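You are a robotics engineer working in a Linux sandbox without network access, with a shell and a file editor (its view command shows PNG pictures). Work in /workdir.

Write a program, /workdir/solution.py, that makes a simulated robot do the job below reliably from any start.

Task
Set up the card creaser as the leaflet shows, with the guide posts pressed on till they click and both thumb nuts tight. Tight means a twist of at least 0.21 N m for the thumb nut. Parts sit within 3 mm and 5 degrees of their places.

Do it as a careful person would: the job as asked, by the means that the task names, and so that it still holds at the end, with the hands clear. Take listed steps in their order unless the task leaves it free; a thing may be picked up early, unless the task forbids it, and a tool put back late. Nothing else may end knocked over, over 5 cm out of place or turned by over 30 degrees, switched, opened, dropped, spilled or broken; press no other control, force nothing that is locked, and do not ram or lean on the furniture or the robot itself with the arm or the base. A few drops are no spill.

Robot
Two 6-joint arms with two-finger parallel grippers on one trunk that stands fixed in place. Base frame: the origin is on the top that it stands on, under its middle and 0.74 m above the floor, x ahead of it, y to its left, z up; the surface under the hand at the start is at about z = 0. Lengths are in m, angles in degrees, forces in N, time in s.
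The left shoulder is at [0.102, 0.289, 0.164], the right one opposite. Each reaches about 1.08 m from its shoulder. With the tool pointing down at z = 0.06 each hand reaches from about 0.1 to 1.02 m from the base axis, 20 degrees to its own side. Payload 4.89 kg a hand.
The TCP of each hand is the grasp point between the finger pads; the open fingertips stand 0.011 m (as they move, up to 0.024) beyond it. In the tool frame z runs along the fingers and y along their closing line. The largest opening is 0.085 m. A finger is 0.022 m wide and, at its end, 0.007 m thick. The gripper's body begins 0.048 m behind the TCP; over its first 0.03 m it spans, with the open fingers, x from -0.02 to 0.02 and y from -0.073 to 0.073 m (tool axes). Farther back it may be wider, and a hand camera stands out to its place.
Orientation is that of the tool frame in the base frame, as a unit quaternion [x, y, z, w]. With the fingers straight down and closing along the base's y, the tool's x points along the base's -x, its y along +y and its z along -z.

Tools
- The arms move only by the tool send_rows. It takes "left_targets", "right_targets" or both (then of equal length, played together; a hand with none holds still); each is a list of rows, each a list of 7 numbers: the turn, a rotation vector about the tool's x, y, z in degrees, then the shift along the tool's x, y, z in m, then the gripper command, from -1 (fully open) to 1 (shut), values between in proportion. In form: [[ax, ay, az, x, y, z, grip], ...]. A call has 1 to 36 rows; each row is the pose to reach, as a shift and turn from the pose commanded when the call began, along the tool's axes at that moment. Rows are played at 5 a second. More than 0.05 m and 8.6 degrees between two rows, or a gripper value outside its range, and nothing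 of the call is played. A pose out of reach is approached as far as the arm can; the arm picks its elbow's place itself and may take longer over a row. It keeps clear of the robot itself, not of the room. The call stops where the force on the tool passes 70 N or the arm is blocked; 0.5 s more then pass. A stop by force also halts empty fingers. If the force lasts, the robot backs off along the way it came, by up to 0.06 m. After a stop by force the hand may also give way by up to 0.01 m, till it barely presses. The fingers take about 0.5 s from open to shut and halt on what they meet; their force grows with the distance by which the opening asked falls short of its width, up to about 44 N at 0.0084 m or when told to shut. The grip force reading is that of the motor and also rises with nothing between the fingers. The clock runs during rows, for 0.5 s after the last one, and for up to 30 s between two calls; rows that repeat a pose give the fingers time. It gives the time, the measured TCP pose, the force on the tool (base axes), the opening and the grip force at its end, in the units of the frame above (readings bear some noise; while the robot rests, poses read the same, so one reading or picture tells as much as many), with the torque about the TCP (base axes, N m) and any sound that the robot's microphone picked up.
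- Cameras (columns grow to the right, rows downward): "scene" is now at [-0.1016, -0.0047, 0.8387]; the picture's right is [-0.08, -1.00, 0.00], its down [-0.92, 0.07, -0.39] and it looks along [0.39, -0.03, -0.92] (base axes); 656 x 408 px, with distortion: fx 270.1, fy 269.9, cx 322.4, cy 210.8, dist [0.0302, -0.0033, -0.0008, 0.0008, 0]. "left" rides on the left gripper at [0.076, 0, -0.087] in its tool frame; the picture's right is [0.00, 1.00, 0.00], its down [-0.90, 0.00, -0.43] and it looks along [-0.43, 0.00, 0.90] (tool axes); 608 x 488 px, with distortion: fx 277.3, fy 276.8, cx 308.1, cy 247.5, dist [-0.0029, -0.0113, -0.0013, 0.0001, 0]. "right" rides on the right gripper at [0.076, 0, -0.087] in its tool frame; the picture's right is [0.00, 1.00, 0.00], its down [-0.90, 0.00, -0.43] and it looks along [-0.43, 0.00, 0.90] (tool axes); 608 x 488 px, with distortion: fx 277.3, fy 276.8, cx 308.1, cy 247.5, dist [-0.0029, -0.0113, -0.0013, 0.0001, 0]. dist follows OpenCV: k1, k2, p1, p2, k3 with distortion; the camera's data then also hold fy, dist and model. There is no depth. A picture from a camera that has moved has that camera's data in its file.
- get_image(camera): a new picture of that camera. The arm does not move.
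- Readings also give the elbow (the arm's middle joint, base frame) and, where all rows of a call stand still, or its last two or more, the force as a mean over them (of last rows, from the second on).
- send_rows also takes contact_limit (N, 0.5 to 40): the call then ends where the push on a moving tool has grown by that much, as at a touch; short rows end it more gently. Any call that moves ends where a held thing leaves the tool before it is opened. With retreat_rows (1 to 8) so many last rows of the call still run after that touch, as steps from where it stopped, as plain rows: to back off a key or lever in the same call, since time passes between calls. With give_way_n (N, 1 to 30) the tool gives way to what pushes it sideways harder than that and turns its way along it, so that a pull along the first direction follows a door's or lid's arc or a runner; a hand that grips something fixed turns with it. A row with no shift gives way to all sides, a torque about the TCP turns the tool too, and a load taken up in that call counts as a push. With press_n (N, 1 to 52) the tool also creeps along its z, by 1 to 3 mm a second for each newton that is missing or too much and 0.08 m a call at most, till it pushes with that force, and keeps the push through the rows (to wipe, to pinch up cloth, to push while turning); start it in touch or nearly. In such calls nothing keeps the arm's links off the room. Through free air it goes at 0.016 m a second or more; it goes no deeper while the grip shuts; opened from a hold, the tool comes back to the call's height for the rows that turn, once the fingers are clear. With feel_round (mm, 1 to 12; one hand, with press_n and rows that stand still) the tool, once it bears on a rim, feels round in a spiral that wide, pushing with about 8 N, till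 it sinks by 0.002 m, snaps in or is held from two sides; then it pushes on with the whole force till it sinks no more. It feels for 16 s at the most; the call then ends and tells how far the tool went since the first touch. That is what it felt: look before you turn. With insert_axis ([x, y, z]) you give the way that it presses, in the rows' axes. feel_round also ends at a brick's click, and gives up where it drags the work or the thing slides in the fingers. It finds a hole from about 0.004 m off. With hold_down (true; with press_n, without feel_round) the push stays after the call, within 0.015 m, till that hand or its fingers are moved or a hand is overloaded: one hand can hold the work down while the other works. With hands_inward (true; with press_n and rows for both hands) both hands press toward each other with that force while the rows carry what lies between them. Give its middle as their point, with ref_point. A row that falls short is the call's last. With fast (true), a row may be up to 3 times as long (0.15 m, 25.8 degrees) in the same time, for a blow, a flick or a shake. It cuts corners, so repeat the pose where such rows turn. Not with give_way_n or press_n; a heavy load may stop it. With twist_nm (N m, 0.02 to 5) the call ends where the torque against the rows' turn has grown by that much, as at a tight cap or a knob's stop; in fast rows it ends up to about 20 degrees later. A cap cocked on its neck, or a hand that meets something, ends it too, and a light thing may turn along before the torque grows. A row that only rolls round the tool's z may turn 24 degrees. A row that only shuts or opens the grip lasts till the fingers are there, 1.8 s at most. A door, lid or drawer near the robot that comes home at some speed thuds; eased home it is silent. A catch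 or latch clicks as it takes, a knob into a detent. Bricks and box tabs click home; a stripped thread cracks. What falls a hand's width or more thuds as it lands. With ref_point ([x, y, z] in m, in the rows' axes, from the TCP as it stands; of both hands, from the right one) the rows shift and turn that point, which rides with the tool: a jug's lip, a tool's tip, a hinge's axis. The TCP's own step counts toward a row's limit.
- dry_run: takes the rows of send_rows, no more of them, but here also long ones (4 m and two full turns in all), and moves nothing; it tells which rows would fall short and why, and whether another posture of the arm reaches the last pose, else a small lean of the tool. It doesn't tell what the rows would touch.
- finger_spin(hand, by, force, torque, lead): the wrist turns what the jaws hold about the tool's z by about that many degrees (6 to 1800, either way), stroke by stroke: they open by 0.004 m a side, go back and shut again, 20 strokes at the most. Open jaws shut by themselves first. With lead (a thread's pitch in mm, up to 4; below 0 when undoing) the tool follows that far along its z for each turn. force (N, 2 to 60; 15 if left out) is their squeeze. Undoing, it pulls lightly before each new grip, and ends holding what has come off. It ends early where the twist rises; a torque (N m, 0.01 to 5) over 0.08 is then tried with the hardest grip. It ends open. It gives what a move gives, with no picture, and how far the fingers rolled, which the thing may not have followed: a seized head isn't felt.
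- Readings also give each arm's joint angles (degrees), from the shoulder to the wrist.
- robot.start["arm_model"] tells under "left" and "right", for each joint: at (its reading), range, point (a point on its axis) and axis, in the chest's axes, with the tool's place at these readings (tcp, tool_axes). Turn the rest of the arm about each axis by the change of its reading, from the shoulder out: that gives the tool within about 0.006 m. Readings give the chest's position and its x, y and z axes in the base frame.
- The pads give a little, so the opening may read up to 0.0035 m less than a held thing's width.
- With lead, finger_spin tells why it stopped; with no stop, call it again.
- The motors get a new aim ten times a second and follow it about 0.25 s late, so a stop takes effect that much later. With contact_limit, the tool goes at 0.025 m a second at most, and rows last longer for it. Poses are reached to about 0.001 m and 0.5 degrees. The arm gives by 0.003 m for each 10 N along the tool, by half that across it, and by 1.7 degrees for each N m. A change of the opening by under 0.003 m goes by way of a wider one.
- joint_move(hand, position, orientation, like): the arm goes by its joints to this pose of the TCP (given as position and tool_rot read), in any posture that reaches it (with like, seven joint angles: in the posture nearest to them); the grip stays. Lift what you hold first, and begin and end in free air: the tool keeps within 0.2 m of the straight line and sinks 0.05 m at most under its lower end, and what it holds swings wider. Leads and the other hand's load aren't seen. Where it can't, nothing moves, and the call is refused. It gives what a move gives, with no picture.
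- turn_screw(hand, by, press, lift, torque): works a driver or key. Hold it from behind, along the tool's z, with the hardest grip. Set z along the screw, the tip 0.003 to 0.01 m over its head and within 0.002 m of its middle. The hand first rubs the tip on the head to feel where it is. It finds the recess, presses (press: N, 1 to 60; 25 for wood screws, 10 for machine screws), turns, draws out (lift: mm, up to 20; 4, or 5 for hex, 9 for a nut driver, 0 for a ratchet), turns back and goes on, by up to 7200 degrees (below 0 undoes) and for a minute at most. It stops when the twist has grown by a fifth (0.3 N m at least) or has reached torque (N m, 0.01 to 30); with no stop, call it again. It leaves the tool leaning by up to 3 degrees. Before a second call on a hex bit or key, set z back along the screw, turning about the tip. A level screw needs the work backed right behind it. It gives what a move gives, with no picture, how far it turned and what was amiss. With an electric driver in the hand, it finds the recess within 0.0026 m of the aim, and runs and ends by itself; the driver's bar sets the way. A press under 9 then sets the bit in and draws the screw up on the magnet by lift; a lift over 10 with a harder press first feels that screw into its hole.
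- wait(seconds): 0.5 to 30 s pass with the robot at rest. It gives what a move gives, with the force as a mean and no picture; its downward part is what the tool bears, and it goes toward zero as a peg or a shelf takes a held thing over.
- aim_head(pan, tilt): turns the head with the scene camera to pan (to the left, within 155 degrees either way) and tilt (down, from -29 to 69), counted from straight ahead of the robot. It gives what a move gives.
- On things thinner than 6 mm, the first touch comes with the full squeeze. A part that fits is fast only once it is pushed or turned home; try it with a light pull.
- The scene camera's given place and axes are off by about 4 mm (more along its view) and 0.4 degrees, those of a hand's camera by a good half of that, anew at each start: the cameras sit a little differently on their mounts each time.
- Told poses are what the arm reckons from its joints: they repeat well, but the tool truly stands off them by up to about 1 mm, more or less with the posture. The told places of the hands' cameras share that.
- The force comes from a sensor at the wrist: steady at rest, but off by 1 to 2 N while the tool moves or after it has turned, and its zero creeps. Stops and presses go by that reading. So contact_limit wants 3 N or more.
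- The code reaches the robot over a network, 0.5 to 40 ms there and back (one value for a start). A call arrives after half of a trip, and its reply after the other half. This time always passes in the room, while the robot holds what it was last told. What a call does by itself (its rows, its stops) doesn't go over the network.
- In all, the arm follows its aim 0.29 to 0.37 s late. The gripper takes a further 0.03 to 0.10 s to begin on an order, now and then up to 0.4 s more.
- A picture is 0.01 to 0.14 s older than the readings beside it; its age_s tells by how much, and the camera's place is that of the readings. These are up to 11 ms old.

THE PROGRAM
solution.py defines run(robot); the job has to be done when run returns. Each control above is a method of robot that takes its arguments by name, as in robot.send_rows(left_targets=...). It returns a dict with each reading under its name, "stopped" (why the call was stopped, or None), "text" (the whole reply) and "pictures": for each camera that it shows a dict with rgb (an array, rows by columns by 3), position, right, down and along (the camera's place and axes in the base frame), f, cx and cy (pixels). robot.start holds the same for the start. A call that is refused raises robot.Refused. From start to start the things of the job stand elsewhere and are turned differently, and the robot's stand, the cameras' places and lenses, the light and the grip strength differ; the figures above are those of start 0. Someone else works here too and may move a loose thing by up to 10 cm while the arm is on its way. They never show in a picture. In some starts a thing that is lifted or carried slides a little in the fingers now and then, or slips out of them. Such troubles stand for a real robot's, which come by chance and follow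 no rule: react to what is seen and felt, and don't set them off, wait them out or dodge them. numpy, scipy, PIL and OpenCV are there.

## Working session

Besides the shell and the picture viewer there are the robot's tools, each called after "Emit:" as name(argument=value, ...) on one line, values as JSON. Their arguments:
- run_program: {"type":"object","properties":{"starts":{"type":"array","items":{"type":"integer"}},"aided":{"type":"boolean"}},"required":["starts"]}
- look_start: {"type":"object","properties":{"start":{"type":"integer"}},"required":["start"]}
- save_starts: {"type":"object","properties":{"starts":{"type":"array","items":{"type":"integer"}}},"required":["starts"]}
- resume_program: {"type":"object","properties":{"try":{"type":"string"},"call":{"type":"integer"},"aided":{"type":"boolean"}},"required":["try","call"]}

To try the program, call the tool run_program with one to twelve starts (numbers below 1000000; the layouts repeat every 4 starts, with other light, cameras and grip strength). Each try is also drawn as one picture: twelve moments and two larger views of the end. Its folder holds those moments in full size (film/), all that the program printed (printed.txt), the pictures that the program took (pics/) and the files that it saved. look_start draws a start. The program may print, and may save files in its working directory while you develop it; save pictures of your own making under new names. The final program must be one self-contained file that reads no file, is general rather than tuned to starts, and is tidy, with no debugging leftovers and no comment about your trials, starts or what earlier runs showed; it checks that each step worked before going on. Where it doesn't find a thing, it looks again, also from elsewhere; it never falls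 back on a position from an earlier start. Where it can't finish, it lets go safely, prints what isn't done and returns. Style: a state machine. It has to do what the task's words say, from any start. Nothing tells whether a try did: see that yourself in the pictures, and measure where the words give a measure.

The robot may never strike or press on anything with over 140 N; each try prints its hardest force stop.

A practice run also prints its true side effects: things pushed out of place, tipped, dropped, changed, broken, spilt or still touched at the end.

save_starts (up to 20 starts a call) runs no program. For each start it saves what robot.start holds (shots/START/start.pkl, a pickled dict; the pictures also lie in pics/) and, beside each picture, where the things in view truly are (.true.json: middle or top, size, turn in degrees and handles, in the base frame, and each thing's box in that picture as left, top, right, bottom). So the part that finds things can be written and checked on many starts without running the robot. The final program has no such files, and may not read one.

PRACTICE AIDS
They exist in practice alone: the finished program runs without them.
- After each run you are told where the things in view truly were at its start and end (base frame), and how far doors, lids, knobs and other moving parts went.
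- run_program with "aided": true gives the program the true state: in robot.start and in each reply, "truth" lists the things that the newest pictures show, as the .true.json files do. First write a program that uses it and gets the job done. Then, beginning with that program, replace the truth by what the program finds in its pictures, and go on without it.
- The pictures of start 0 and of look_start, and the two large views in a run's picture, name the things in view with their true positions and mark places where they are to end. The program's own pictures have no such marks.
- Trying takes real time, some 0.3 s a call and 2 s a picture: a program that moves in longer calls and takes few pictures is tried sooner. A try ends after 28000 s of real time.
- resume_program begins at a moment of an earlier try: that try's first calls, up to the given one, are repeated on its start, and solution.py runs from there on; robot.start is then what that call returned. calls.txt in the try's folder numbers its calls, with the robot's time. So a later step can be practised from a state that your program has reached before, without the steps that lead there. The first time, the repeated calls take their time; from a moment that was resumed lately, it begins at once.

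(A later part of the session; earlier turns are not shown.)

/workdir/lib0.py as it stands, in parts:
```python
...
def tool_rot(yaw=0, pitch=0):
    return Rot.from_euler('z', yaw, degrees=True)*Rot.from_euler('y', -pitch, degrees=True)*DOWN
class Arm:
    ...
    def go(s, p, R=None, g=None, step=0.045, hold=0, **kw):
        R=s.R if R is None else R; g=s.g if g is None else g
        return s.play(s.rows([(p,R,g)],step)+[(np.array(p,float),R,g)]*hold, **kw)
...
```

View /workdir/v/a.png

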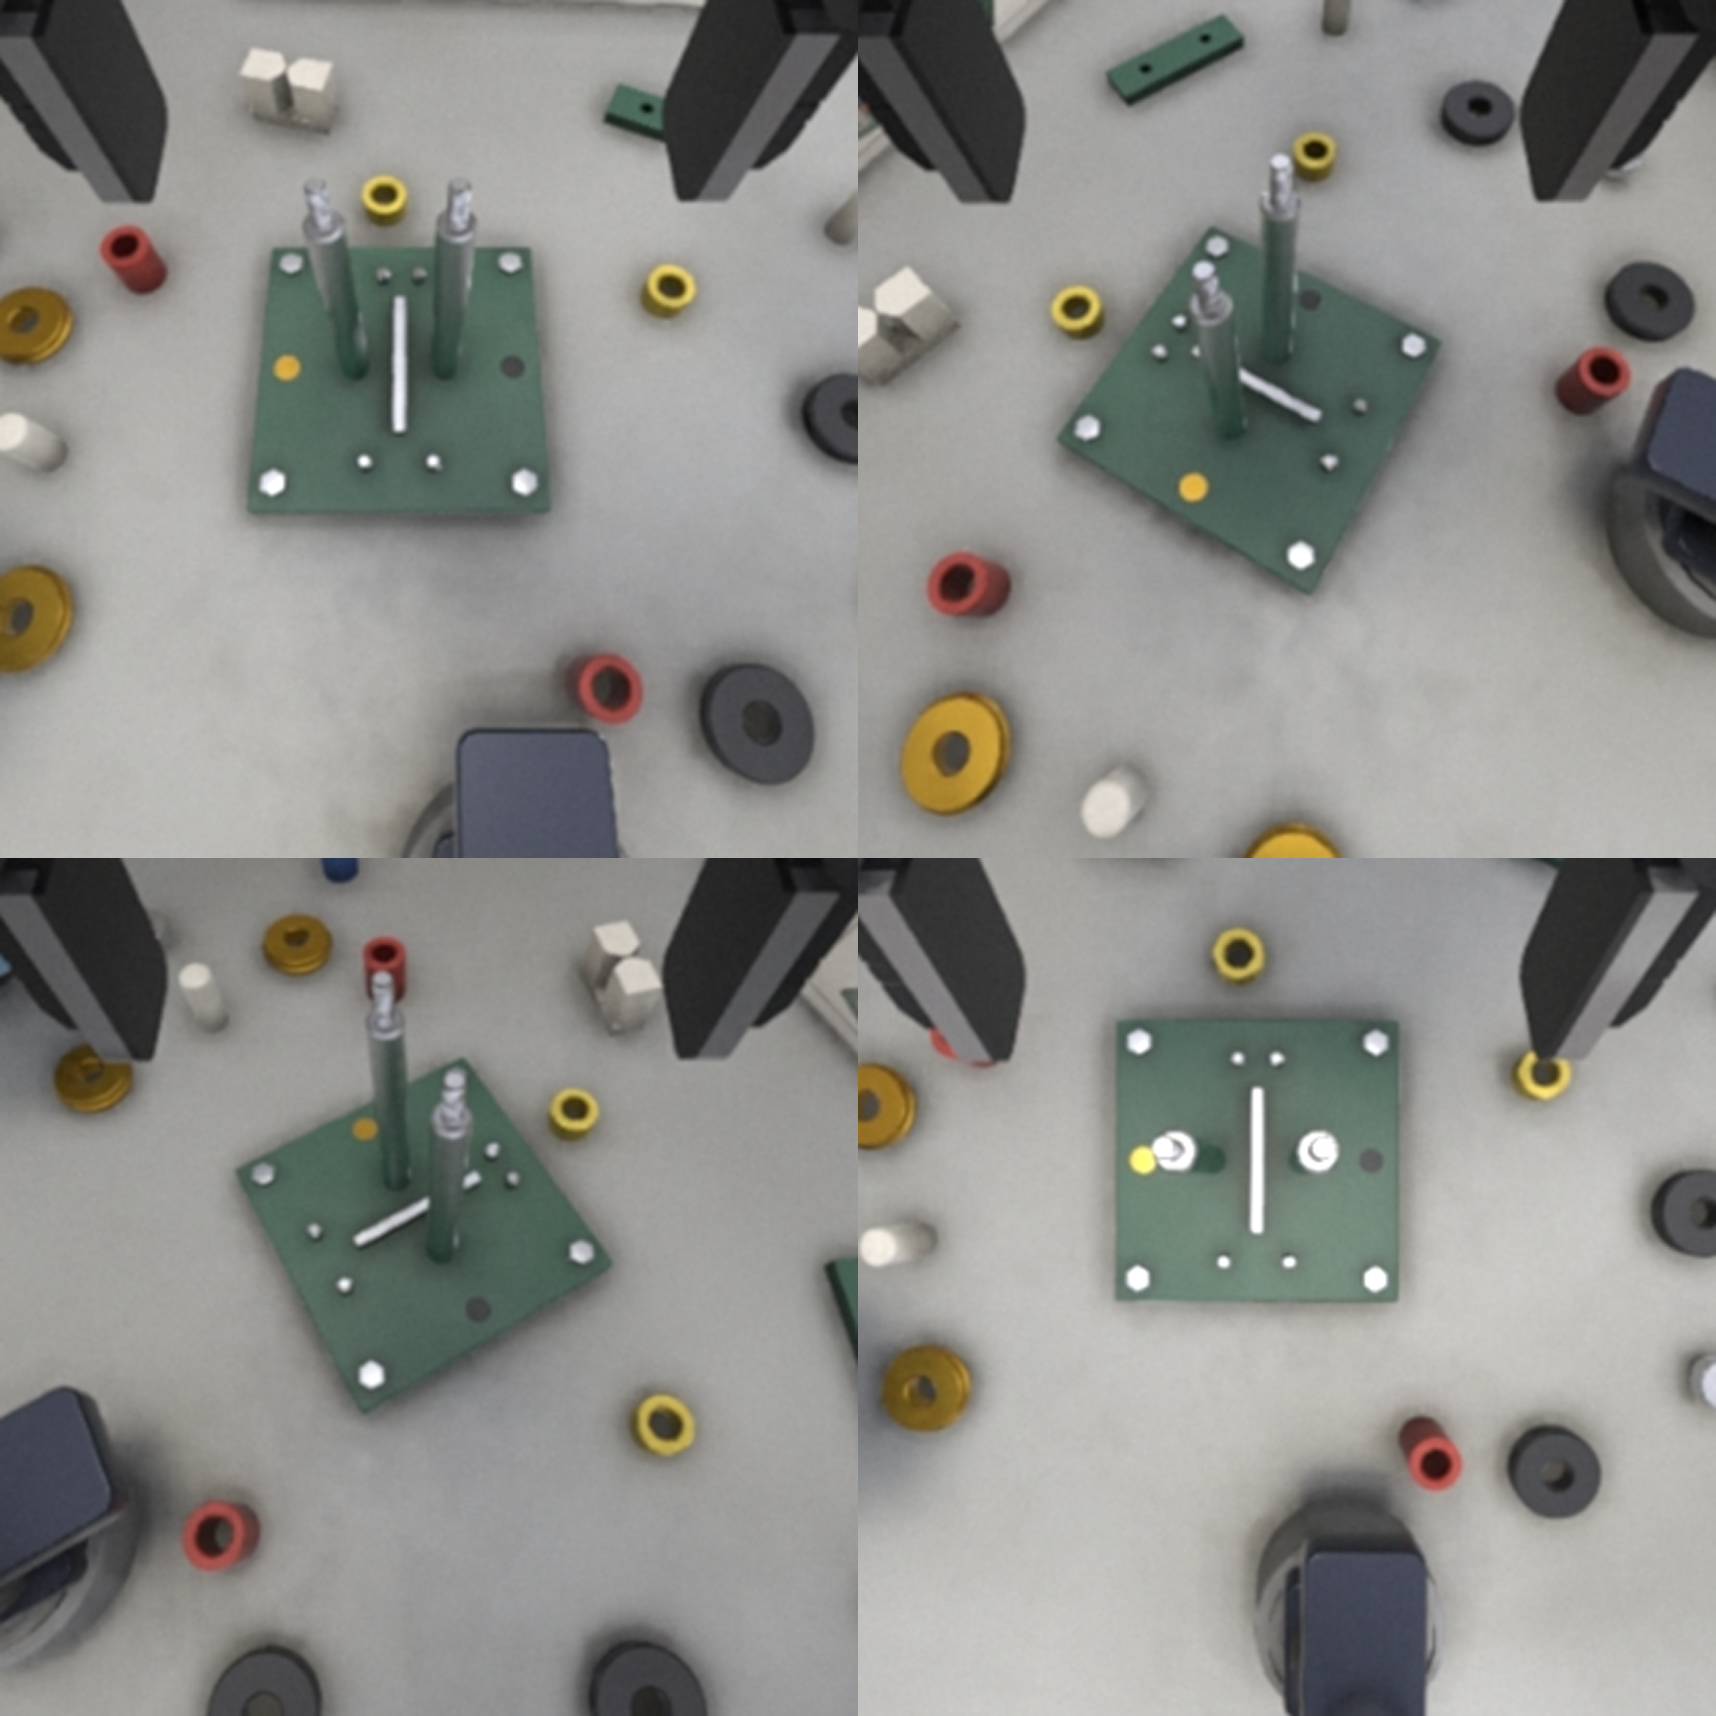

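```bash
cd /workdir; cat lib0.py > solution.py; cat >> solution.py <<'EOF'
def run(robot):
    R=Arm(robot,'right'); L=Arm(robot,'left')
    CAM=np.array([0.076,0,-0.087]); AL=np.array([-0.431,0,0.902])
    log=[]
    def snap(cam,rep,tag):
        p=robot.get_image(camera=cam)['pictures'][cam]
        log.append(dict(tag=tag,cam=cam,pic=p,rep={k:v for k,v in rep.items() if k not in('pictures','truth')}))
    def look(arm,pt,dist,rot,tag):
        c=np.array(pt)-rot.apply(AL)*dist
        rep=arm.go(c-rot.apply(CAM),rot,hold=3)
        snap(arm.n,rep,tag)
    R.go([0.45,-0.1,0.36])
    B=np.array([0.245,0.055,0])
    for yaw in (0,-50,-100,60,120,180):
        R.go(B+[0,0,0.24],tool_rot(yaw*0.5+ (0 if yaw<100 else 40))) if False else None
        rep=R.go(B+[0,0,0.225],tool_rot(yaw),hold=3); snap('right',rep,'yaw')
    R.go(B+[0,0,0.225],tool_rot(90)); R.go(B+[0,0,0.225],tool_rot(0))
    R.go(B+[-0.12,0,0.225])
    for z in (0.15,0.08):
        rep=R.go(B+[-0.085,0,z],hold=3); snap('right',rep,'near')
    R.go(B+[-0.085,0,0.24])
    R.go(B+[0,-0.1,0.24],tool_rot(90))
    for z in (0.17,0.08):
        rep=R.go(B+[0,-0.085,z],hold=3); snap('right',rep,'side')
    R.go(B+[0,-0.085,0.25])
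    look(R,B+[0,0,0.17],0.17,tool_rot(90,50),'tip')
    look(R,B+[0,0,0.17],0.17,tool_rot(45,50),'tip')
    R.go([0.3,-0.1,0.35],tool_rot(90,30))
    # the other gripper
    G=np.array([0.42,0.2,0.33])
    L.go(G,tool_rot(0))
    look(R,G+[0,0,0.06],0.27,tool_rot(90,64.5),'grip')
    for yaw,g in ((0,0.53),(-90,0.53),(-90,-1),(90,0.53),(90,0.0)):
        L.go(G,tool_rot(0))
        rep=L.go(G,tool_rot(yaw),g=g,hold=5); snap('right',rep,'grip'); print(yaw,g,rep['left_grip_width'])
    for g in (-1,-0.5,0,0.25,0.5,0.75,0.9,1):
        rep=L.go(G,g=g,hold=4); print(g,rep['left_grip_width'],rep['left_grip_force'])
    snap('right',rep,'grip'); snap('left',rep,'closed')
    pickle.dump(log,open('log.pkl','wb'))
EOF
```

```text
(no output)
```

Emit:
run_program(starts=[0])

```text
start 0: the program ran to its end; ended at 96 s after 60 calls; force stops 1, the hardest at 70 N; side effects: none; picture: runs/004_start0/film.png
truly, at the start (base frame, m): red spacer middle [0.313, 0.21, 0.019], turned -97.0 degrees; ridged wheel middle [0.114, 0.239, 0.007], turned -68.0 degrees; blue spacer middle [0.338, 0.328, 0.034], turned -90.0 degrees; ridged wheel middle [0.276, 0.272, 0.007], turned -84.0 degrees; yellow spacer middle [0.361, 0.061, 0.009], turned -104.0 degrees; red spacer middle [0.084, -0.046, 0.019], turned -122.0 degrees; grooved wheel middle [0.068, -0.119, 0.007], turned -103.0 degrees; blue spacer middle [0.301, -0.308, 0.034], turned -114.0 degrees; grooved wheel middle [0.216, -0.203, 0.007], turned -121.0 degrees; yellow spacer middle [0.295, -0.111, 0.009], turned -122.0 degrees; card guide middle [0.44, 0.124, 0.023], turned -105.0 degrees; bridge bar middle [0.424, -0.14, 0.006], turned -115.0 degrees; guide post middle [0.199, 0.246,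 0.024], turned -89.0 degrees; guide post middle [0.343, -0.232, 0.024], turned -93.0 degrees; thumb nut middle [0.12, -0.213, 0.009], turned -70.0 degrees; leaflet middle [0.646, -0.035, 0.133], turned -93.0 degrees
truly, at the end (base frame, m): red spacer middle [0.313, 0.21, 0.019], turned -97.0 degrees; ridged wheel middle [0.114, 0.239, 0.007], turned -68.0 degrees; blue spacer middle [0.338, 0.328, 0.034], turned -90.0 degrees; ridged wheel middle [0.276, 0.272, 0.007], turned -84.0 degrees; yellow spacer middle [0.361, 0.061, 0.009], turned -104.0 degrees; red spacer middle [0.084, -0.046, 0.019], turned -122.0 degrees; grooved wheel middle [0.068, -0.119, 0.007], turned -103.0 degrees; blue spacer middle [0.301, -0.308, 0.034], turned -114.0 degrees; grooved wheel middle [0.216, -0.203, 0.007], turned -121.0 degrees; yellow spacer middle [0.295, -0.111, 0.009], turned -122.0 degrees; card guide middle [0.44, 0.124, 0.023], turned -105.0 degrees; bridge bar middle [0.424, -0.14, 0.006], turned -115.0 degrees; guide post middle [0.199, 0.246, 0.024], turned -89.0 degrees; thumb nut middle [0.19, 0.333, 0.009], turned -66.0 degrees; guide post middle [0.343, -0.232, 0.024], turned -93.0 degrees; thumb nut middle [0.12, -0.213, 0.009], turned -70.0 degrees
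STOP stopped in row 4 (right hand): the force on the tool passed its limit at 70 N (the readings are from after the stop); the commanded pose is now the measured one
0 0.53 0.0204
-90 0.53 0.0204
-90 -1 0.0852
90 0.53 0.0199
90 0.0 0.0432
-1 0.0852 0.2
-0.5 0.0641 0.1
0 0.0432 0.1
0.25 0.0319 0.0
0.5 0.0211 0.0
0.75 0.0113 0.1
0.9 0.0041 0.1
1 0.0 35.8
```

```bash
cd /workdir; ls runs/004_start0; python3 -c "
import pickle,cv2,numpy as np
L=pickle.load(open('runs/004_start0/log.pkl','rb'))
for i,e in enumerate(L):
    print(i,e['tag'],e['cam'],e['rep']['right_position'],e['rep']['right_tool_rot'],e['rep']['stopped'])
ims=[e['pic']['rgb'][::-1,::-1,::-1] for e in L[:12]]
cv2.imwrite('v/a.png',np.vstack([np.hstack(ims[i:i+3]) for i in range(0,12,3)]))
"
```

```text
calls.txt
film
film.png
log.pkl
pics
printed.txt
solution.py
0 yaw right [0.2445, 0.0544, 0.2245] [0.0, 1.0, 0.0, 0.0] None
1 yaw right [0.2446, 0.0543, 0.2244] [0.422, 0.907, 0.0, 0.0] None
2 yaw right [0.2445, 0.0543, 0.2252] [0.766, 0.643, -0.001, -0.001] None
3 yaw right [0.2443, 0.0542, 0.2247] [-0.499, 0.866, 0.0, 0.001] None
4 yaw right [0.2449, 0.0546, 0.2247] [0.866, -0.499, 0.0, 0.001] None
5 yaw right [0.2449, 0.0545, 0.2245] [1.0, -0.001, -0.001, 0.002] None
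6 near right [0.1595, 0.0541, 0.1493] [-0.003, 1.0, 0.001, 0.002] None
7 near right [0.1597, 0.0543, 0.0799] [-0.003, 1.0, 0.001, 0.002] None
8 side right [0.2445, -0.0304, 0.1696] [0.708, -0.706, -0.001, -0.001] None
9 side right [0.245, -0.0292, 0.1077] [0.708, -0.706, -0.003, -0.003] stopped in row 4 (right hand): the force on the tool passed its limit at 70 N (the readings are from after the stop); the commanded pose is now the measured one
10 tip right [0.2454, 0.0061, 0.2139] [0.643, -0.64, -0.298, -0.296] None
11 tip right [0.2111, 0.0205, 0.2142] [-0.349, 0.837, 0.159, 0.39] None
12 grip right [0.4208, 0.0429, 0.4196] [-0.599, 0.6, 0.376, 0.374] None
13 grip right [0.4208, 0.0429, 0.4196] [-0.599, 0.6, 0.376, 0.374] None
14 grip right [0.4208, 0.0429, 0.4196] [-0.599, 0.6, 0.376, 0.374] None
15 grip right [0.4208, 0.0429, 0.4196] [-0.599, 0.6, 0.376, 0.374] None
16 grip right [0.4208, 0.0429, 0.4196] [-0.599, 0.6, 0.376, 0.374] None
17 grip right [0.4208, 0.0429, 0.4196] [-0.599, 0.6, 0.376, 0.374] None
18 grip right [0.4208, 0.0429, 0.4196] [-0.599, 0.6, 0.376, 0.374] None
19 closed left [0.4208, 0.0429, 0.4196] [-0.599, 0.6, 0.376, 0.374] None
```

View /workdir/v/a.png

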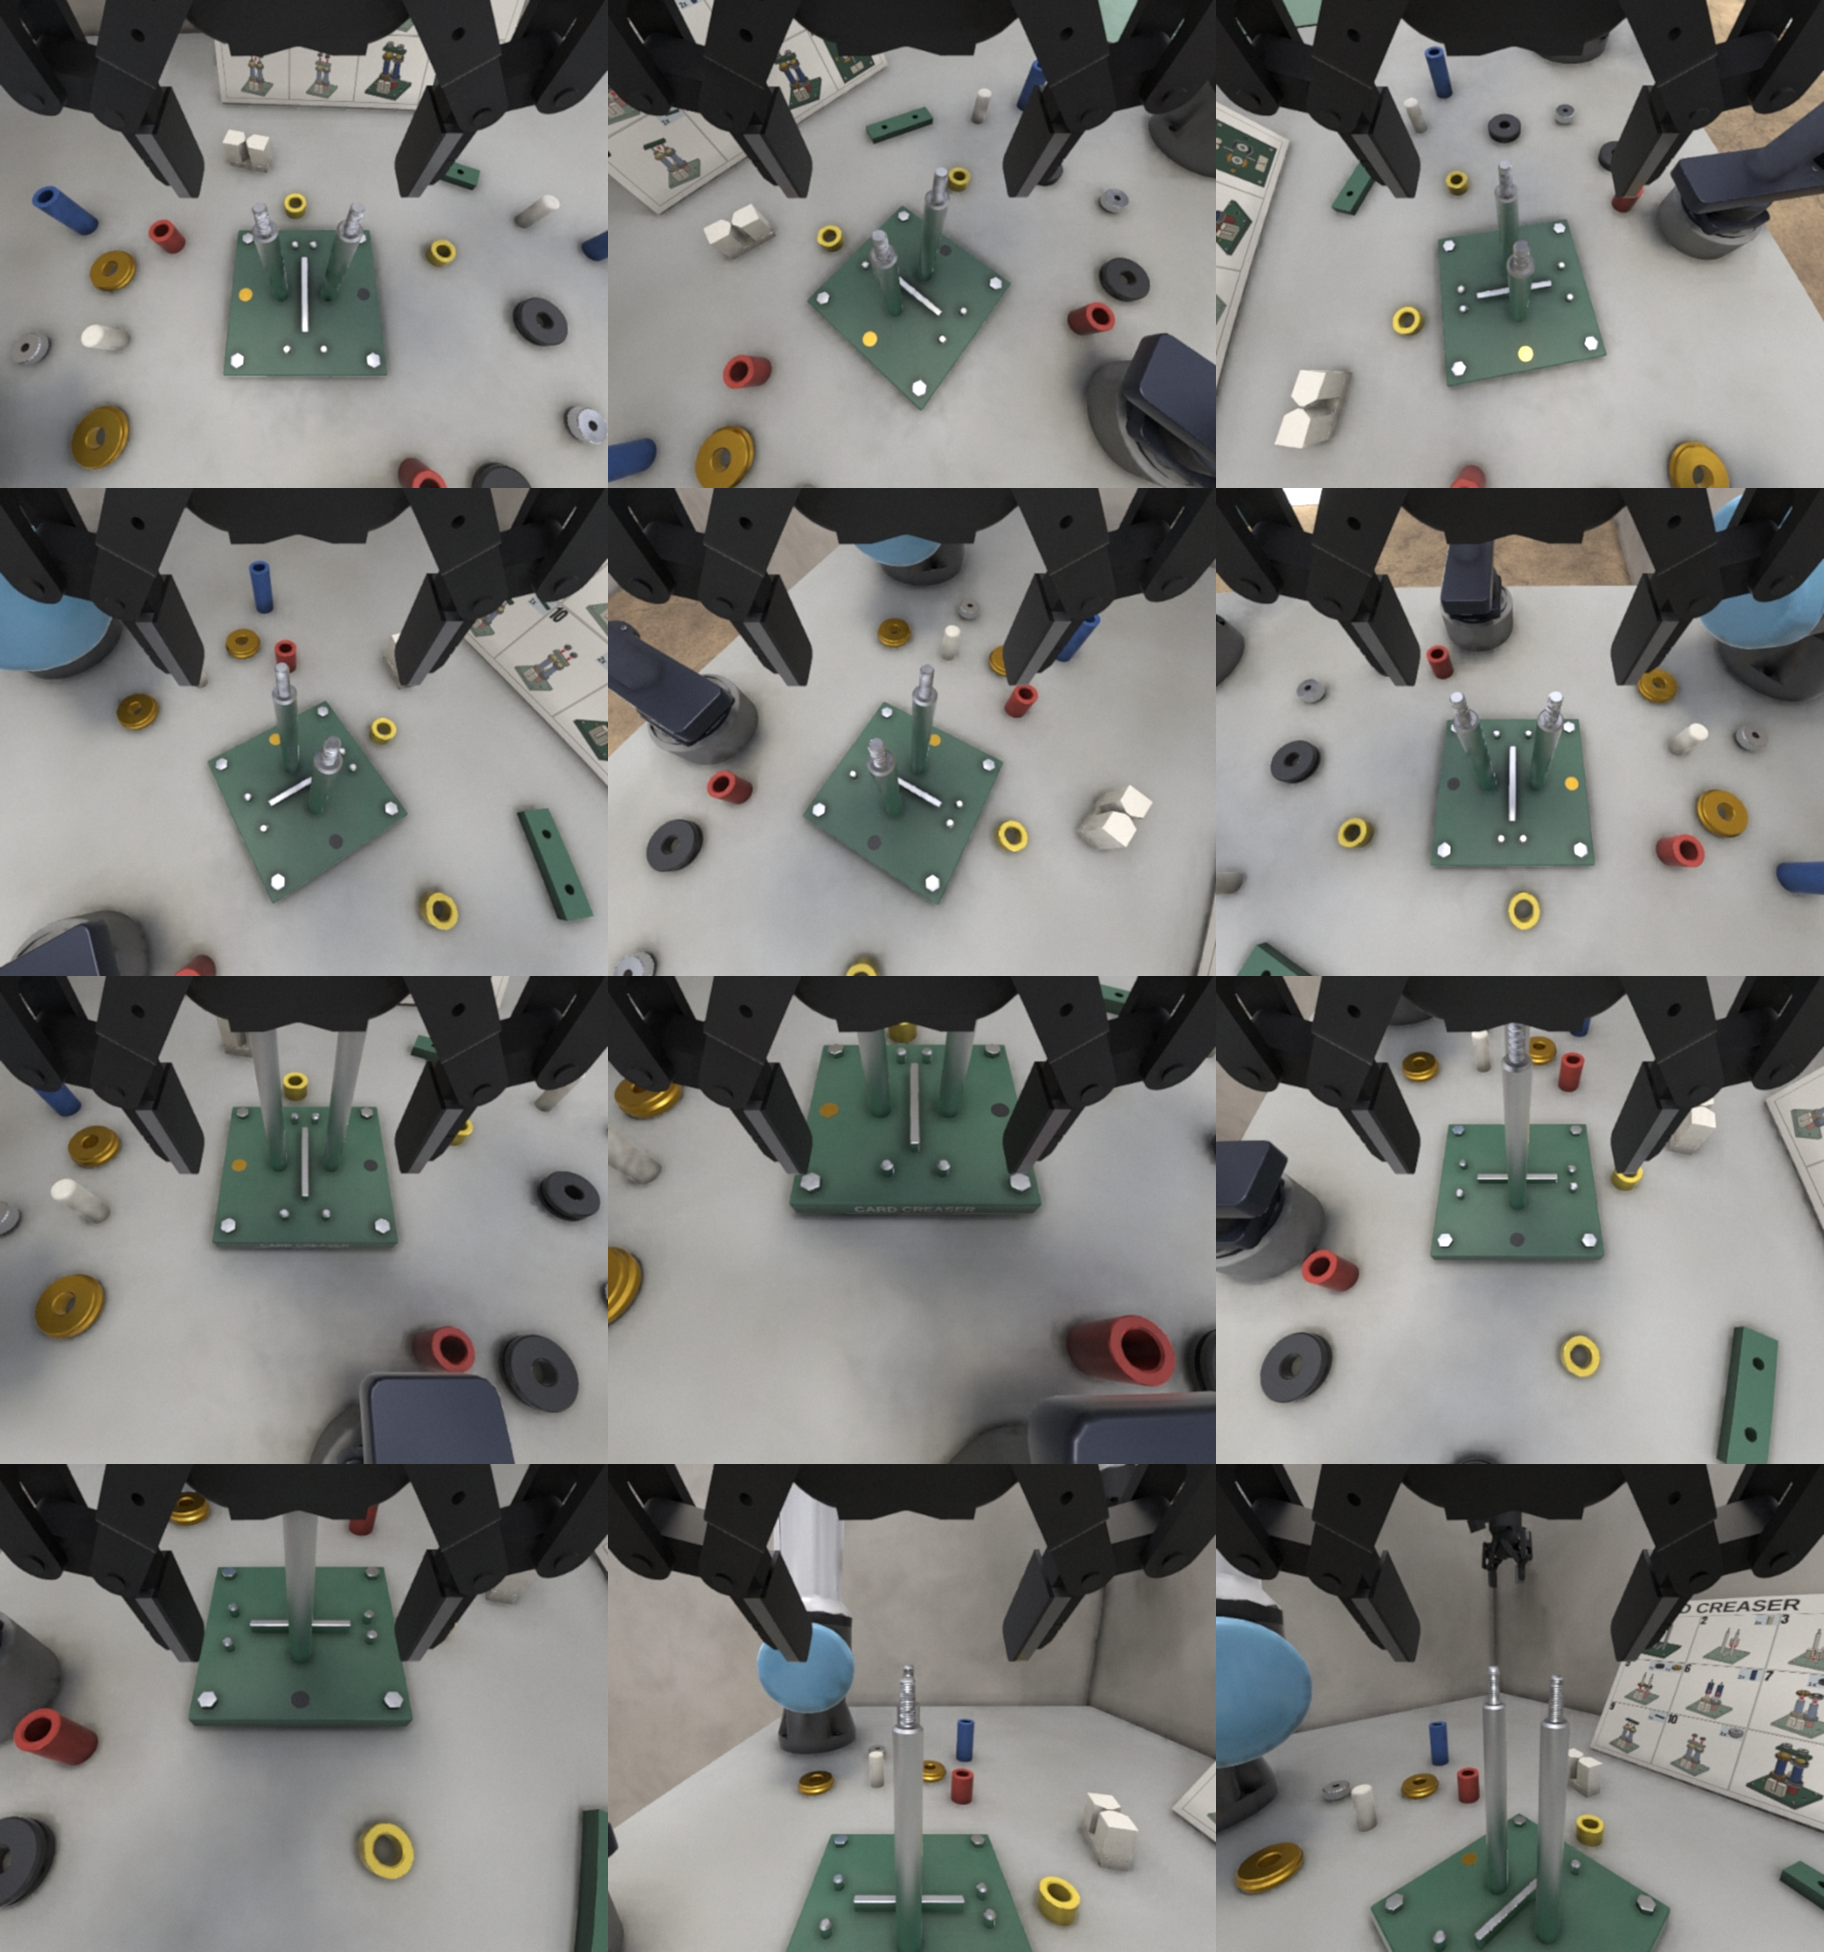

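```bash
cd /workdir; python3 -c "
import pickle,cv2,numpy as np
L=pickle.load(open('runs/004_start0/log.pkl','rb'))
ims=[cv2.resize(((e['pic']['rgb'][::-1,::-1,::-1][60:400,130:470]/255.)**0.6*255).astype(np.uint8),None,fx=1.8,fy=1.8,interpolation=cv2.INTER_CUBIC) for e in L[12:18]]
cv2.imwrite('v/a.png',np.vstack([np.hstack(ims[i:i+3]) for i in range(0,6,3)]))
for e in L[12:19]: print(e['rep']['left_position'],e['rep']['left_tool_rot'])
print(L[9]['rep']['text'])
"
```

```text
[0.4195, 0.2003, 0.3301] [0.0, 1.0, 0.0, 0.0]
[0.4195, 0.2002, 0.33] [0.0, 1.0, 0.0, 0.0]
[0.4196, 0.2001, 0.3297] [0.708, 0.706, -0.001, -0.001]
[0.4198, 0.1998, 0.3301] [0.708, 0.707, -0.001, 0.0]
[0.42, 0.1996, 0.3304] [0.708, -0.707, -0.001, -0.001]
[0.4201, 0.2003, 0.33] [-0.706, 0.708, 0.001, 0.001]
[0.4201, 0.2002, 0.3298] [-0.706, 0.708, 0.001, 0.001]
time_s: 38.3
left_position: [0.6056, 0.4528, 0.3269]
left_tool_rot: [0.0, 1.0, 0.0, 0.0]
left_ft_force: [-0.4, 0.1, 0.1]
left_ft_torque: [-0.01, -0.07, 0.01]
left_grip_width: 0.0852
left_grip_force: 0.1
left_joint angles: [-17.6, 5.2, 0.0, 87.5, 92.6, 90.0, -17.7]
left_elbow: [0.099, 0.4248, 0.5869]
right_position: [0.245, -0.0292, 0.1077]
right_tool_rot: [0.708, -0.706, -0.003, -0.003]
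right_ft_force: [-1.0, 2.0, 2.0]
right_ft_torque: [-0.17, -0.22, 0.03]
right_grip_width: 0.0852
right_grip_force: 0.0
right_joint angles: [46.4, -0.1, 0.0, 127.9, 128.2, 89.7, -43.8]
right_elbow: [0.0551, -0.416, 0.5891]
right joints allow a turn about the tool's z of: [210.0, -130.0]
chest position: [0.0001, -0.0001, 0.164]
chest axes: [[1.0, 0.0, 0.0], [0.0, 1.0, 0.0], [0.0, 0.0, 1.0]]
head pan, tilt: [-4.6, 67.0]
stops so far: 1, the hardest at 70 N
stopped in row 4 (right hand): the force on the tool passed its limit at 70 N (the readings are from after the stop); the commanded pose is now the measured one
```

View /workdir/v/a.png

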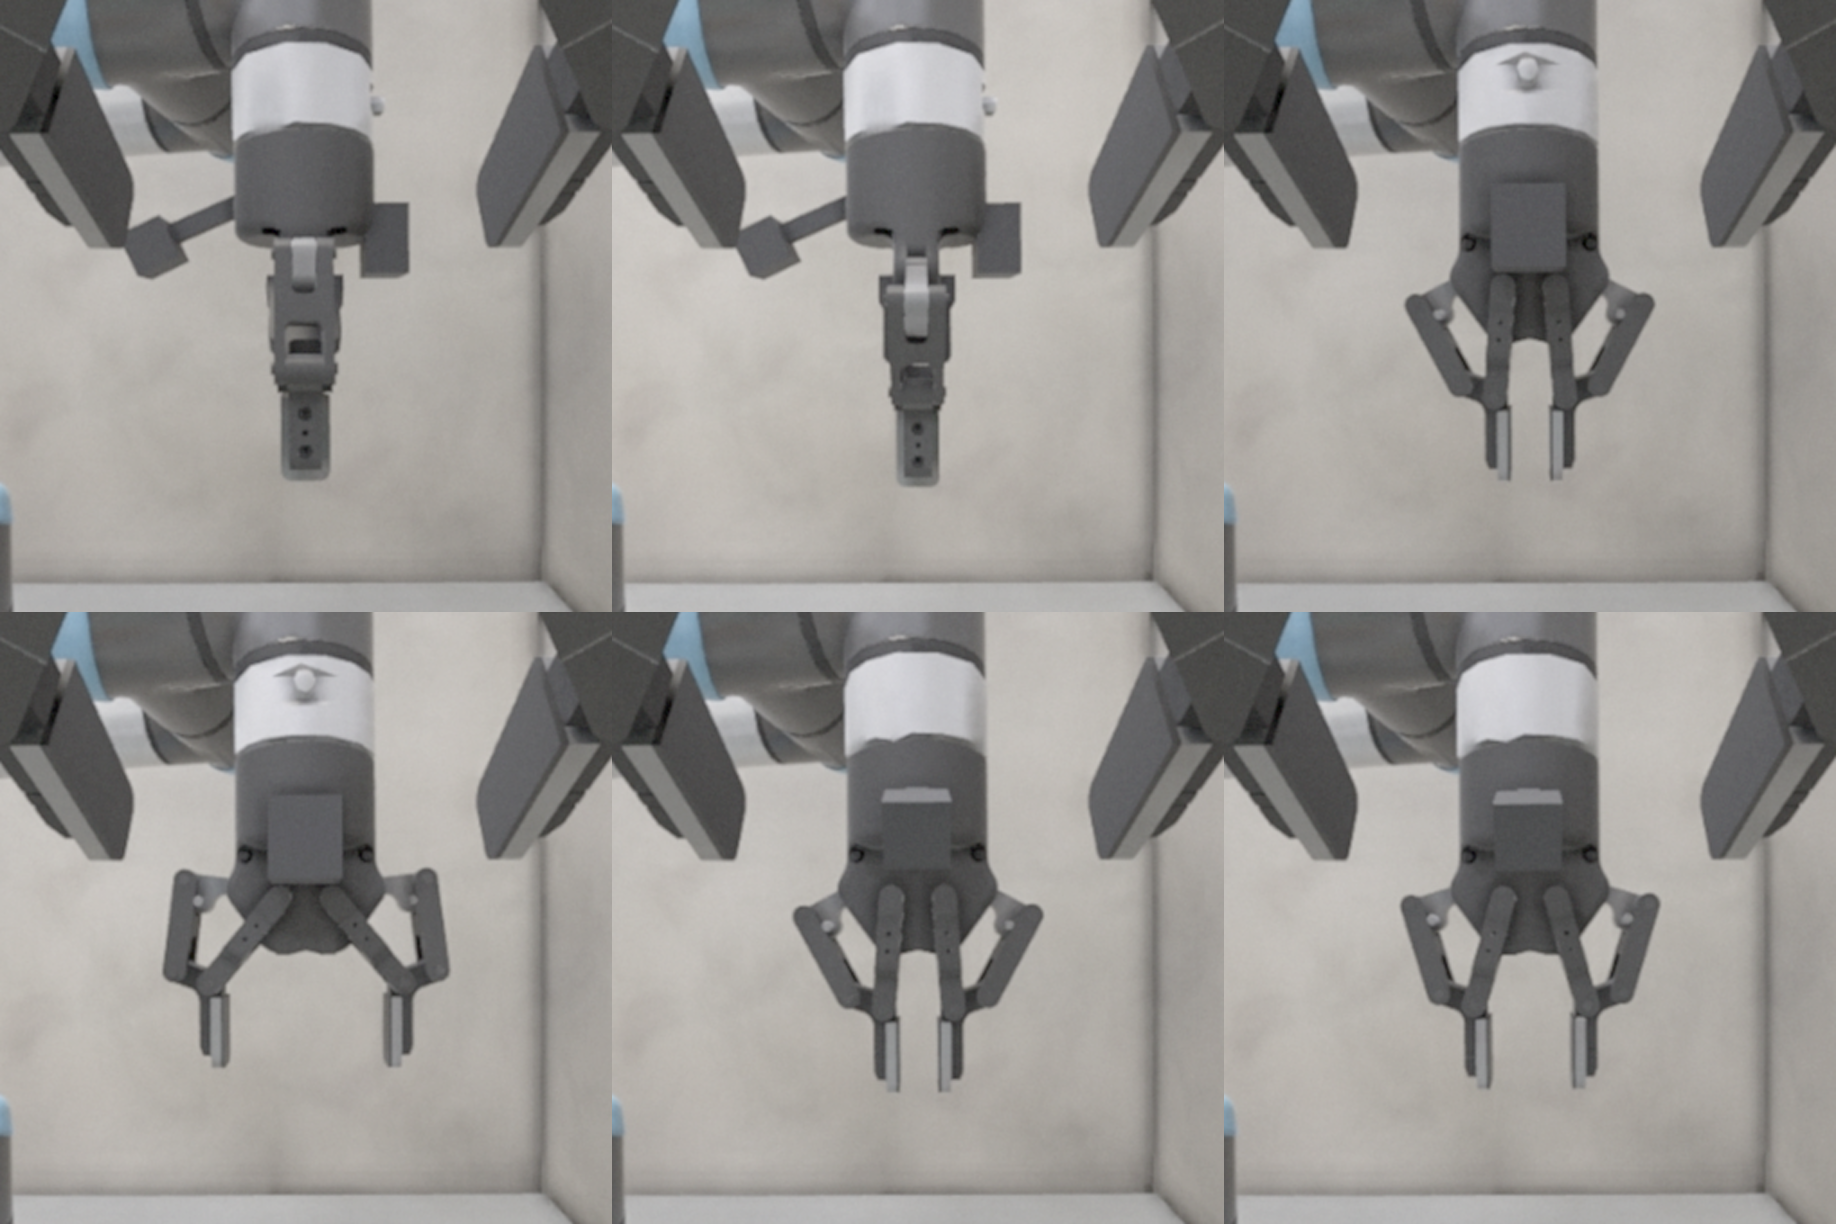

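```bash
cd /workdir; python3 -c "
import pickle,cv2,numpy as np
L=pickle.load(open('runs/004_start0/log.pkl','rb'))
def c(i,x,y,w,h,s): return cv2.resize(L[i]['pic']['rgb'][::-1,::-1,::-1][y:y+h,x:x+w],None,fx=s,fy=s,interpolation=cv2.INTER_CUBIC)
a=np.hstack([c(11,250,190,112,100,8),c(10,245,190,112,100,8)])
b=np.hstack([c(7,170,50,280,200,3.2),c(5,170,190,280,200,3.2)])
cv2.imwrite('v/a.png',np.vstack([a,b]))
"
```

```text
(no output)
```

View /workdir/v/a.png

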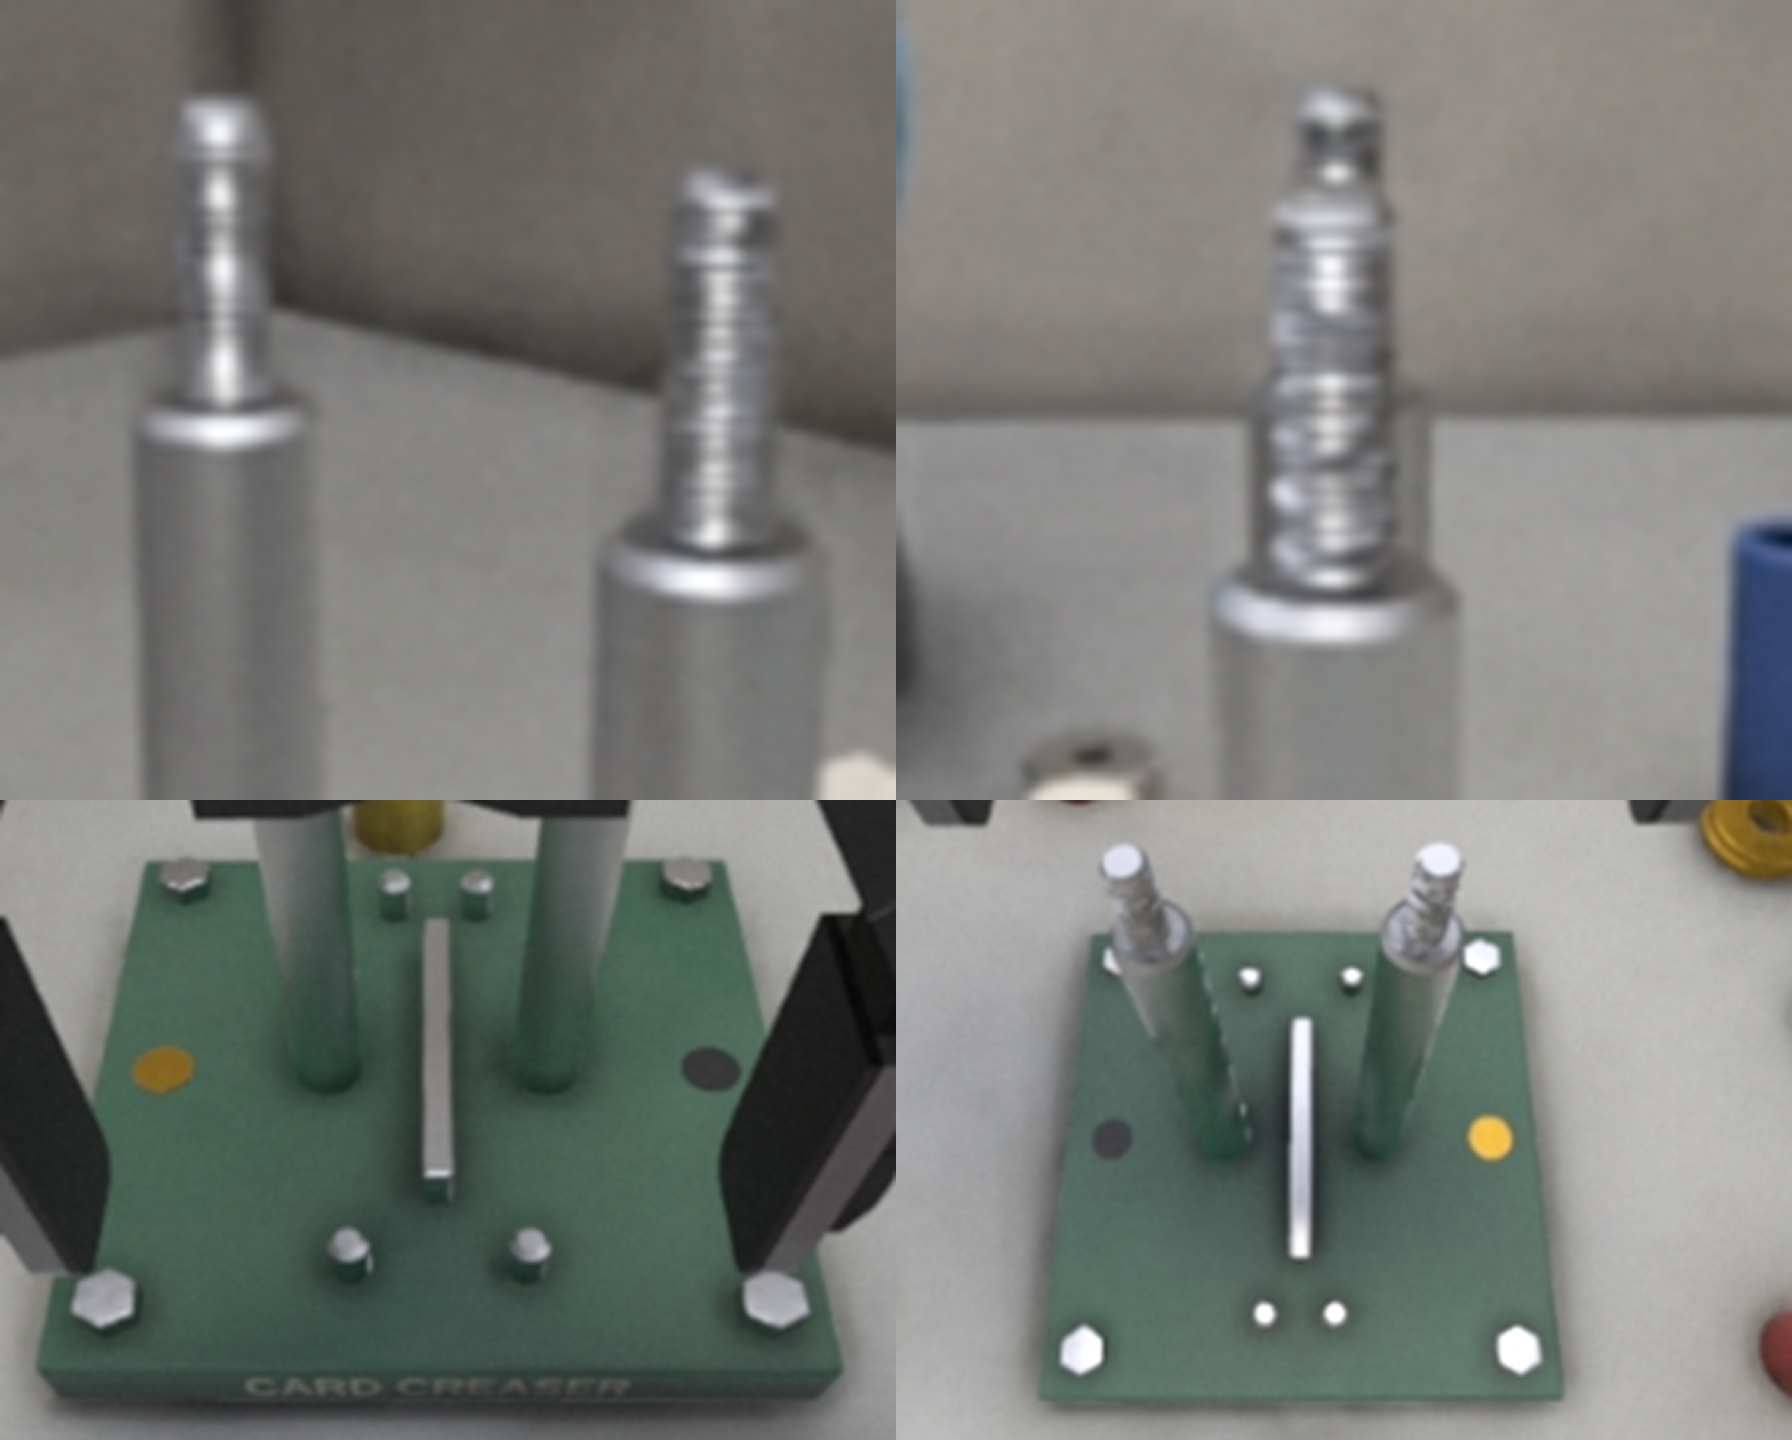

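```bash
cd /workdir; cat > meas.py <<'EOF'
import pickle,cv2,numpy as np
from scipy.optimize import least_squares
from scipy.spatial.transform import Rotation as Rot
from scipy.ndimage import map_coordinates
np.set_printoptions(precision=4,suppress=True,linewidth=150)
L=pickle.load(open('runs/004_start0/log.pkl','rb'))[:12]
def proj(pic,P,d=np.zeros(6)):
    R=np.array([pic['right'],pic['down'],pic['along']]).T
    R=Rot.from_matrix(R).as_matrix()
    c=pic['position']+R@d[:3]; R=R@Rot.from_rotvec(d[3:]).as_matrix()
    q=(np.atleast_2d(P)-c)@R
    x,y=q[:,0]/q[:,2],q[:,1]/q[:,2]; k1,k2,p1,p2,k3=pic['dist']; r=x*x+y*y
    s=1+k1*r+k2*r*r
    return np.c_[pic['f']*(x*s+2*p1*x*y+p2*(r+2*x*x))+pic['cx'],pic['fy']*(y*s+p1*(r+2*y*y)+2*p2*x*y)+pic['cy']]
def W(P,b):
    return Rot.from_euler('z',b[2]).apply(np.atleast_2d(P))+[b[0],b[1],0]
if __name__=='__main__':
    # params: cam6, base3, half x, half y, top z, dot y, bolt xy, bolt z, post x,y, guide x,y, pin z, shaft y, tip z
    x0=np.r_[np.zeros(6),0.247,0.049,0, .08,.08,.012,.065,.068,.016,.058,.011,-.058,.0185,.021,.026,.19]
    def model(x):
        hx,hy,tz,dy,b,bz,px,py,gx,gy,pz,sy,sz=x[9:]
        return np.array([[0,dy,tz],[0,-dy,tz],[b,b,bz],[b,-b,bz],[-b,b,bz],[-b,-b,bz],[px,py,pz],[px,-py,pz],[gx,gy,pz],[gx,-gy,pz],[0,sy,sz],[0,-sy,sz]])
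    x=x0.copy()
    for it in range(5):
        obs=[];edg=[]
        for i,e in enumerate(L):
            pic=e['pic']; im=pic['rgb'].astype(np.float32)
            g=(im[...,1]-im[...,0])/(im.sum(2)/3+10)
            M=model(x); U=proj(pic,W(M,x[6:9]),x[:6])
            for k in range(10):
                u=U[k]; rad=[.006,.006,.007,.007,.007,.007,.003,.003,.003,.003][k]*277/((W(M[k],x[6:9])[0]-pic['position'])@pic['along'])
                r=int(rad+(6 if it<2 else 3)); a,b=int(round(u[0])),int(round(u[1]))
                if not(r<a<608-r-1 and r<b<488-r-1): continue
                w=im[b-r:b+r+1,a-r:a+r+1]; gg=g[b-r:b+r+1,a-r:a+r+1]
                if k==0: s=w[...,0]-w[...,2]
                elif k==1: s=-gg
                else: s=w[...,0]
                s=cv2.GaussianBlur(s,(0,0),0.5)
                bg=np.median(np.r_[s[0],s[-1],s[:,0],s[:,-1]]); pk=np.percentile(s[r-2:r+3,r-2:r+3],70)
                m=np.clip((s-bg)/(pk-bg+1e-6)*2.5-0.75,0,1)
                n,lab=cv2.connectedComponents((m>0).astype(np.uint8)); l=lab[r,r]
                if l==0: continue
                m=m*(lab==l)
                if m[0].any() or m[-1].any() or m[:,0].any() or m[:,-1].any(): continue
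                yy,xx=np.mgrid[-r:r+1,-r:r+1]
                obs.append((i,k,np.array([a+(m*xx).sum()/m.sum(),b+(m*yy).sum()/m.sum()])))
            c=Rot.from_euler('z',-x[8]).apply(pic['position']-[x[6],x[7],0])
            for ax in (0,1):
                for sg in (-1,1):
                    if c[ax]*sg>0.075: continue
                    for t in np.linspace(-.07,.07,15):
                        P=np.zeros((2,3)); P[:,ax]=sg*x[9+ax]; P[:,1-ax]=t; P[1,1-ax]+=.001; P[:,2]=x[11]
                        u=proj(pic,W(P,x[6:9]),x[:6]); d=u[1]-u[0]; n=np.array([d[1],-d[0]])/np.linalg.norm(d)
                        if n@(u[0]-proj(pic,W([0,0,.012],x[6:9]),x[:6])[0])<0: n=-n
                        s=np.arange(-6,6.01,.25); q=u[0]+s[:,None]*n
                        if q.min()<0 or q[:,0].max()>607 or q[:,1].max()>487: continue
                        v=map_coordinates(im[...,0],q.T[::-1],order=1); gv=map_coordinates(g,q.T[::-1],order=1)
                        if gv[:4].mean()<.12 or abs(gv[-4:].mean())>.05 or v[-4:].mean()<v[:4].mean()+30: continue
                        dv=cv2.GaussianBlur(np.gradient(v)[None],(0,0),2)[0]; j=dv.argmax()
                        if 0<j<len(s)-1:
                            o=s[j]+.25*.5*(dv[j-1]-dv[j+1])/(dv[j-1]-2*dv[j]+dv[j+1])
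                            edg.append((i,ax,sg,t,n,u[0]+o*n))
        def fl(i,X,Y,x0_,y0_,s): return np.array([607-(x0_+(X+.5)/s-.5),487-(y0_+(Y+.5)/s-.5)])
        obs+= [(11,10,fl(11,218,104,250,190,8)),(11,11,fl(11,728,182,250,190,8)),(5,11,fl(5,1123-896,861-800,170,190,3.2)),(5,10,fl(5,1440-896,860-800,170,190,3.2)),(10,10,fl(10,1338-896,96,245,190,8))]
        def res(x,parts=False):
            M=W(model(x),x[6:9]); r=[]; r2=[]
            for i,e in enumerate(L):
                U=proj(e['pic'],M,x[:6])
                r+=[(U[k]-u)*(1 if k<6 or k>9 else (1 if i<6 else 0.1)) for j,k,u in obs if j==i]
                E=[q for q in edg if q[0]==i]
                if E:
                    P=np.array([[sg*x[9],t,x[11]] if ax==0 else [t,sg*x[10],x[11]] for _,ax,sg,t,_,_ in E])
                    r2+=list(((proj(e['pic'],W(P,x[6:9]),x[:6])-np.array([q[5] for q in E]))*np.array([q[4] for q in E])).sum(1))
            if parts: return np.array(r),np.array(r2)
            return np.r_[np.ravel(r),np.array(r2)*.5,x[:3]/.003*.3,x[3:6]/.005*.3]
        x=least_squares(res,x,loss='soft_l1',f_scale=.3,x_scale=.001).x
        r,r2=res(x,True); print(len(obs),len(edg),np.median(abs(r)),np.median(abs(r2)),r.std())
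    print(x[:3]*1000,np.degrees(x[3:6]),x[6:8],np.degrees(x[8]))
    print(dict(zip('hx hy tz dy b bz px py gx gy pz sy sz'.split(),np.round(x[9:]*1000,2).tolist())))
    o=sorted(obs,key=lambda q:q[0])
    for i in range(12): print(i,np.array([r[j] for j,q in enumerate(o) if q[0]==i and q[1]<6]).mean(0),[q[1] for q in o if q[0]==i])
    print([(q[:2],r[j]) for j,q in enumerate(o) if q[1]>9])
    np.save('x.npy',x)
EOF
python3 meas.py
```

```text
98 445 0.1432598337044329 0.23804585018151275 0.3897077504830494
100 451 0.14050409959585863 0.23586385550004157 0.33048676960061957
80 453 0.12913165648859604 0.22878185022671255 0.31214802031471073
80 451 0.13113133555821435 0.23075238377528776 0.3120938489401438
80 451 0.1310823411794445 0.23086204608110156 0.3121008689078519
[-0.7846 -0.2577 -0.0773] [-0.1472  0.2987  0.2025] [0.2467 0.0502] -0.034846510734478794
{'hx': 79.93, 'hy': 80.18, 'tz': 12.3, 'dy': 64.21, 'b': 66.06, 'bz': 17.7, 'px': 55.95, 'py': 10.64, 'gx': -56.08, 'gy': 17.97, 'pz': 23.32, 'sy': 25.4, 'sz': 189.72}
0 [ 0.0146 -0.1887] [0, 1, 2, 4, 5, 6, 7, 8, 9]
1 [-0.148  -0.2105] [2, 3, 4, 5, 6, 8, 9]
2 [ 0.2866 -0.3474] [2, 3, 4, 5, 6, 7, 8, 9]
3 [-0.0031 -0.0501] [0, 1, 2, 3, 4, 5, 7, 8, 9]
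4 [ 0.3711 -0.2786] [0, 1, 2, 3, 4, 5, 6, 7, 9]
5 [ 0.1104 -0.216 ] [0, 1, 2, 3, 4, 6, 7, 8, 9, 11, 10]
6 [ 0.0228 -0.4008] [0, 1, 4, 5, 6, 7, 8, 9]
7 [0.2793 0.3866] [4, 5, 7]
8 [-0.1827 -0.0946] [1, 3, 5, 7, 9]
9 [-0.1948 -0.2837] [1, 3, 5, 6, 7, 8]
10 nan [10]
11 [ 0.0045 -1.4034] [0, 7, 10, 11]
[((5, 11), array([ 1.0742, -0.6752])), ((5, 10), array([ 0.6668, -0.3079])), ((10, 10), array([-0.6998,  0.3485])), ((11, 10), array([-0.3665, -0.4888])), ((11, 11), array([-0.1953,  0.5637]))]/workdir/meas.py:81: RuntimeWarning: Mean of empty slice.
  for i in range(12): print(i,np.array([r[j] for j,q in enumerate(o) if q[0]==i and q[1]<6]).mean(0),[q[1] for q in o if q[0]==i])
numpy/_core/_methods.py:144: RuntimeWarning: invalid value encountered in scalar divide
  ret = ret.dtype.type(ret / rcount)
```

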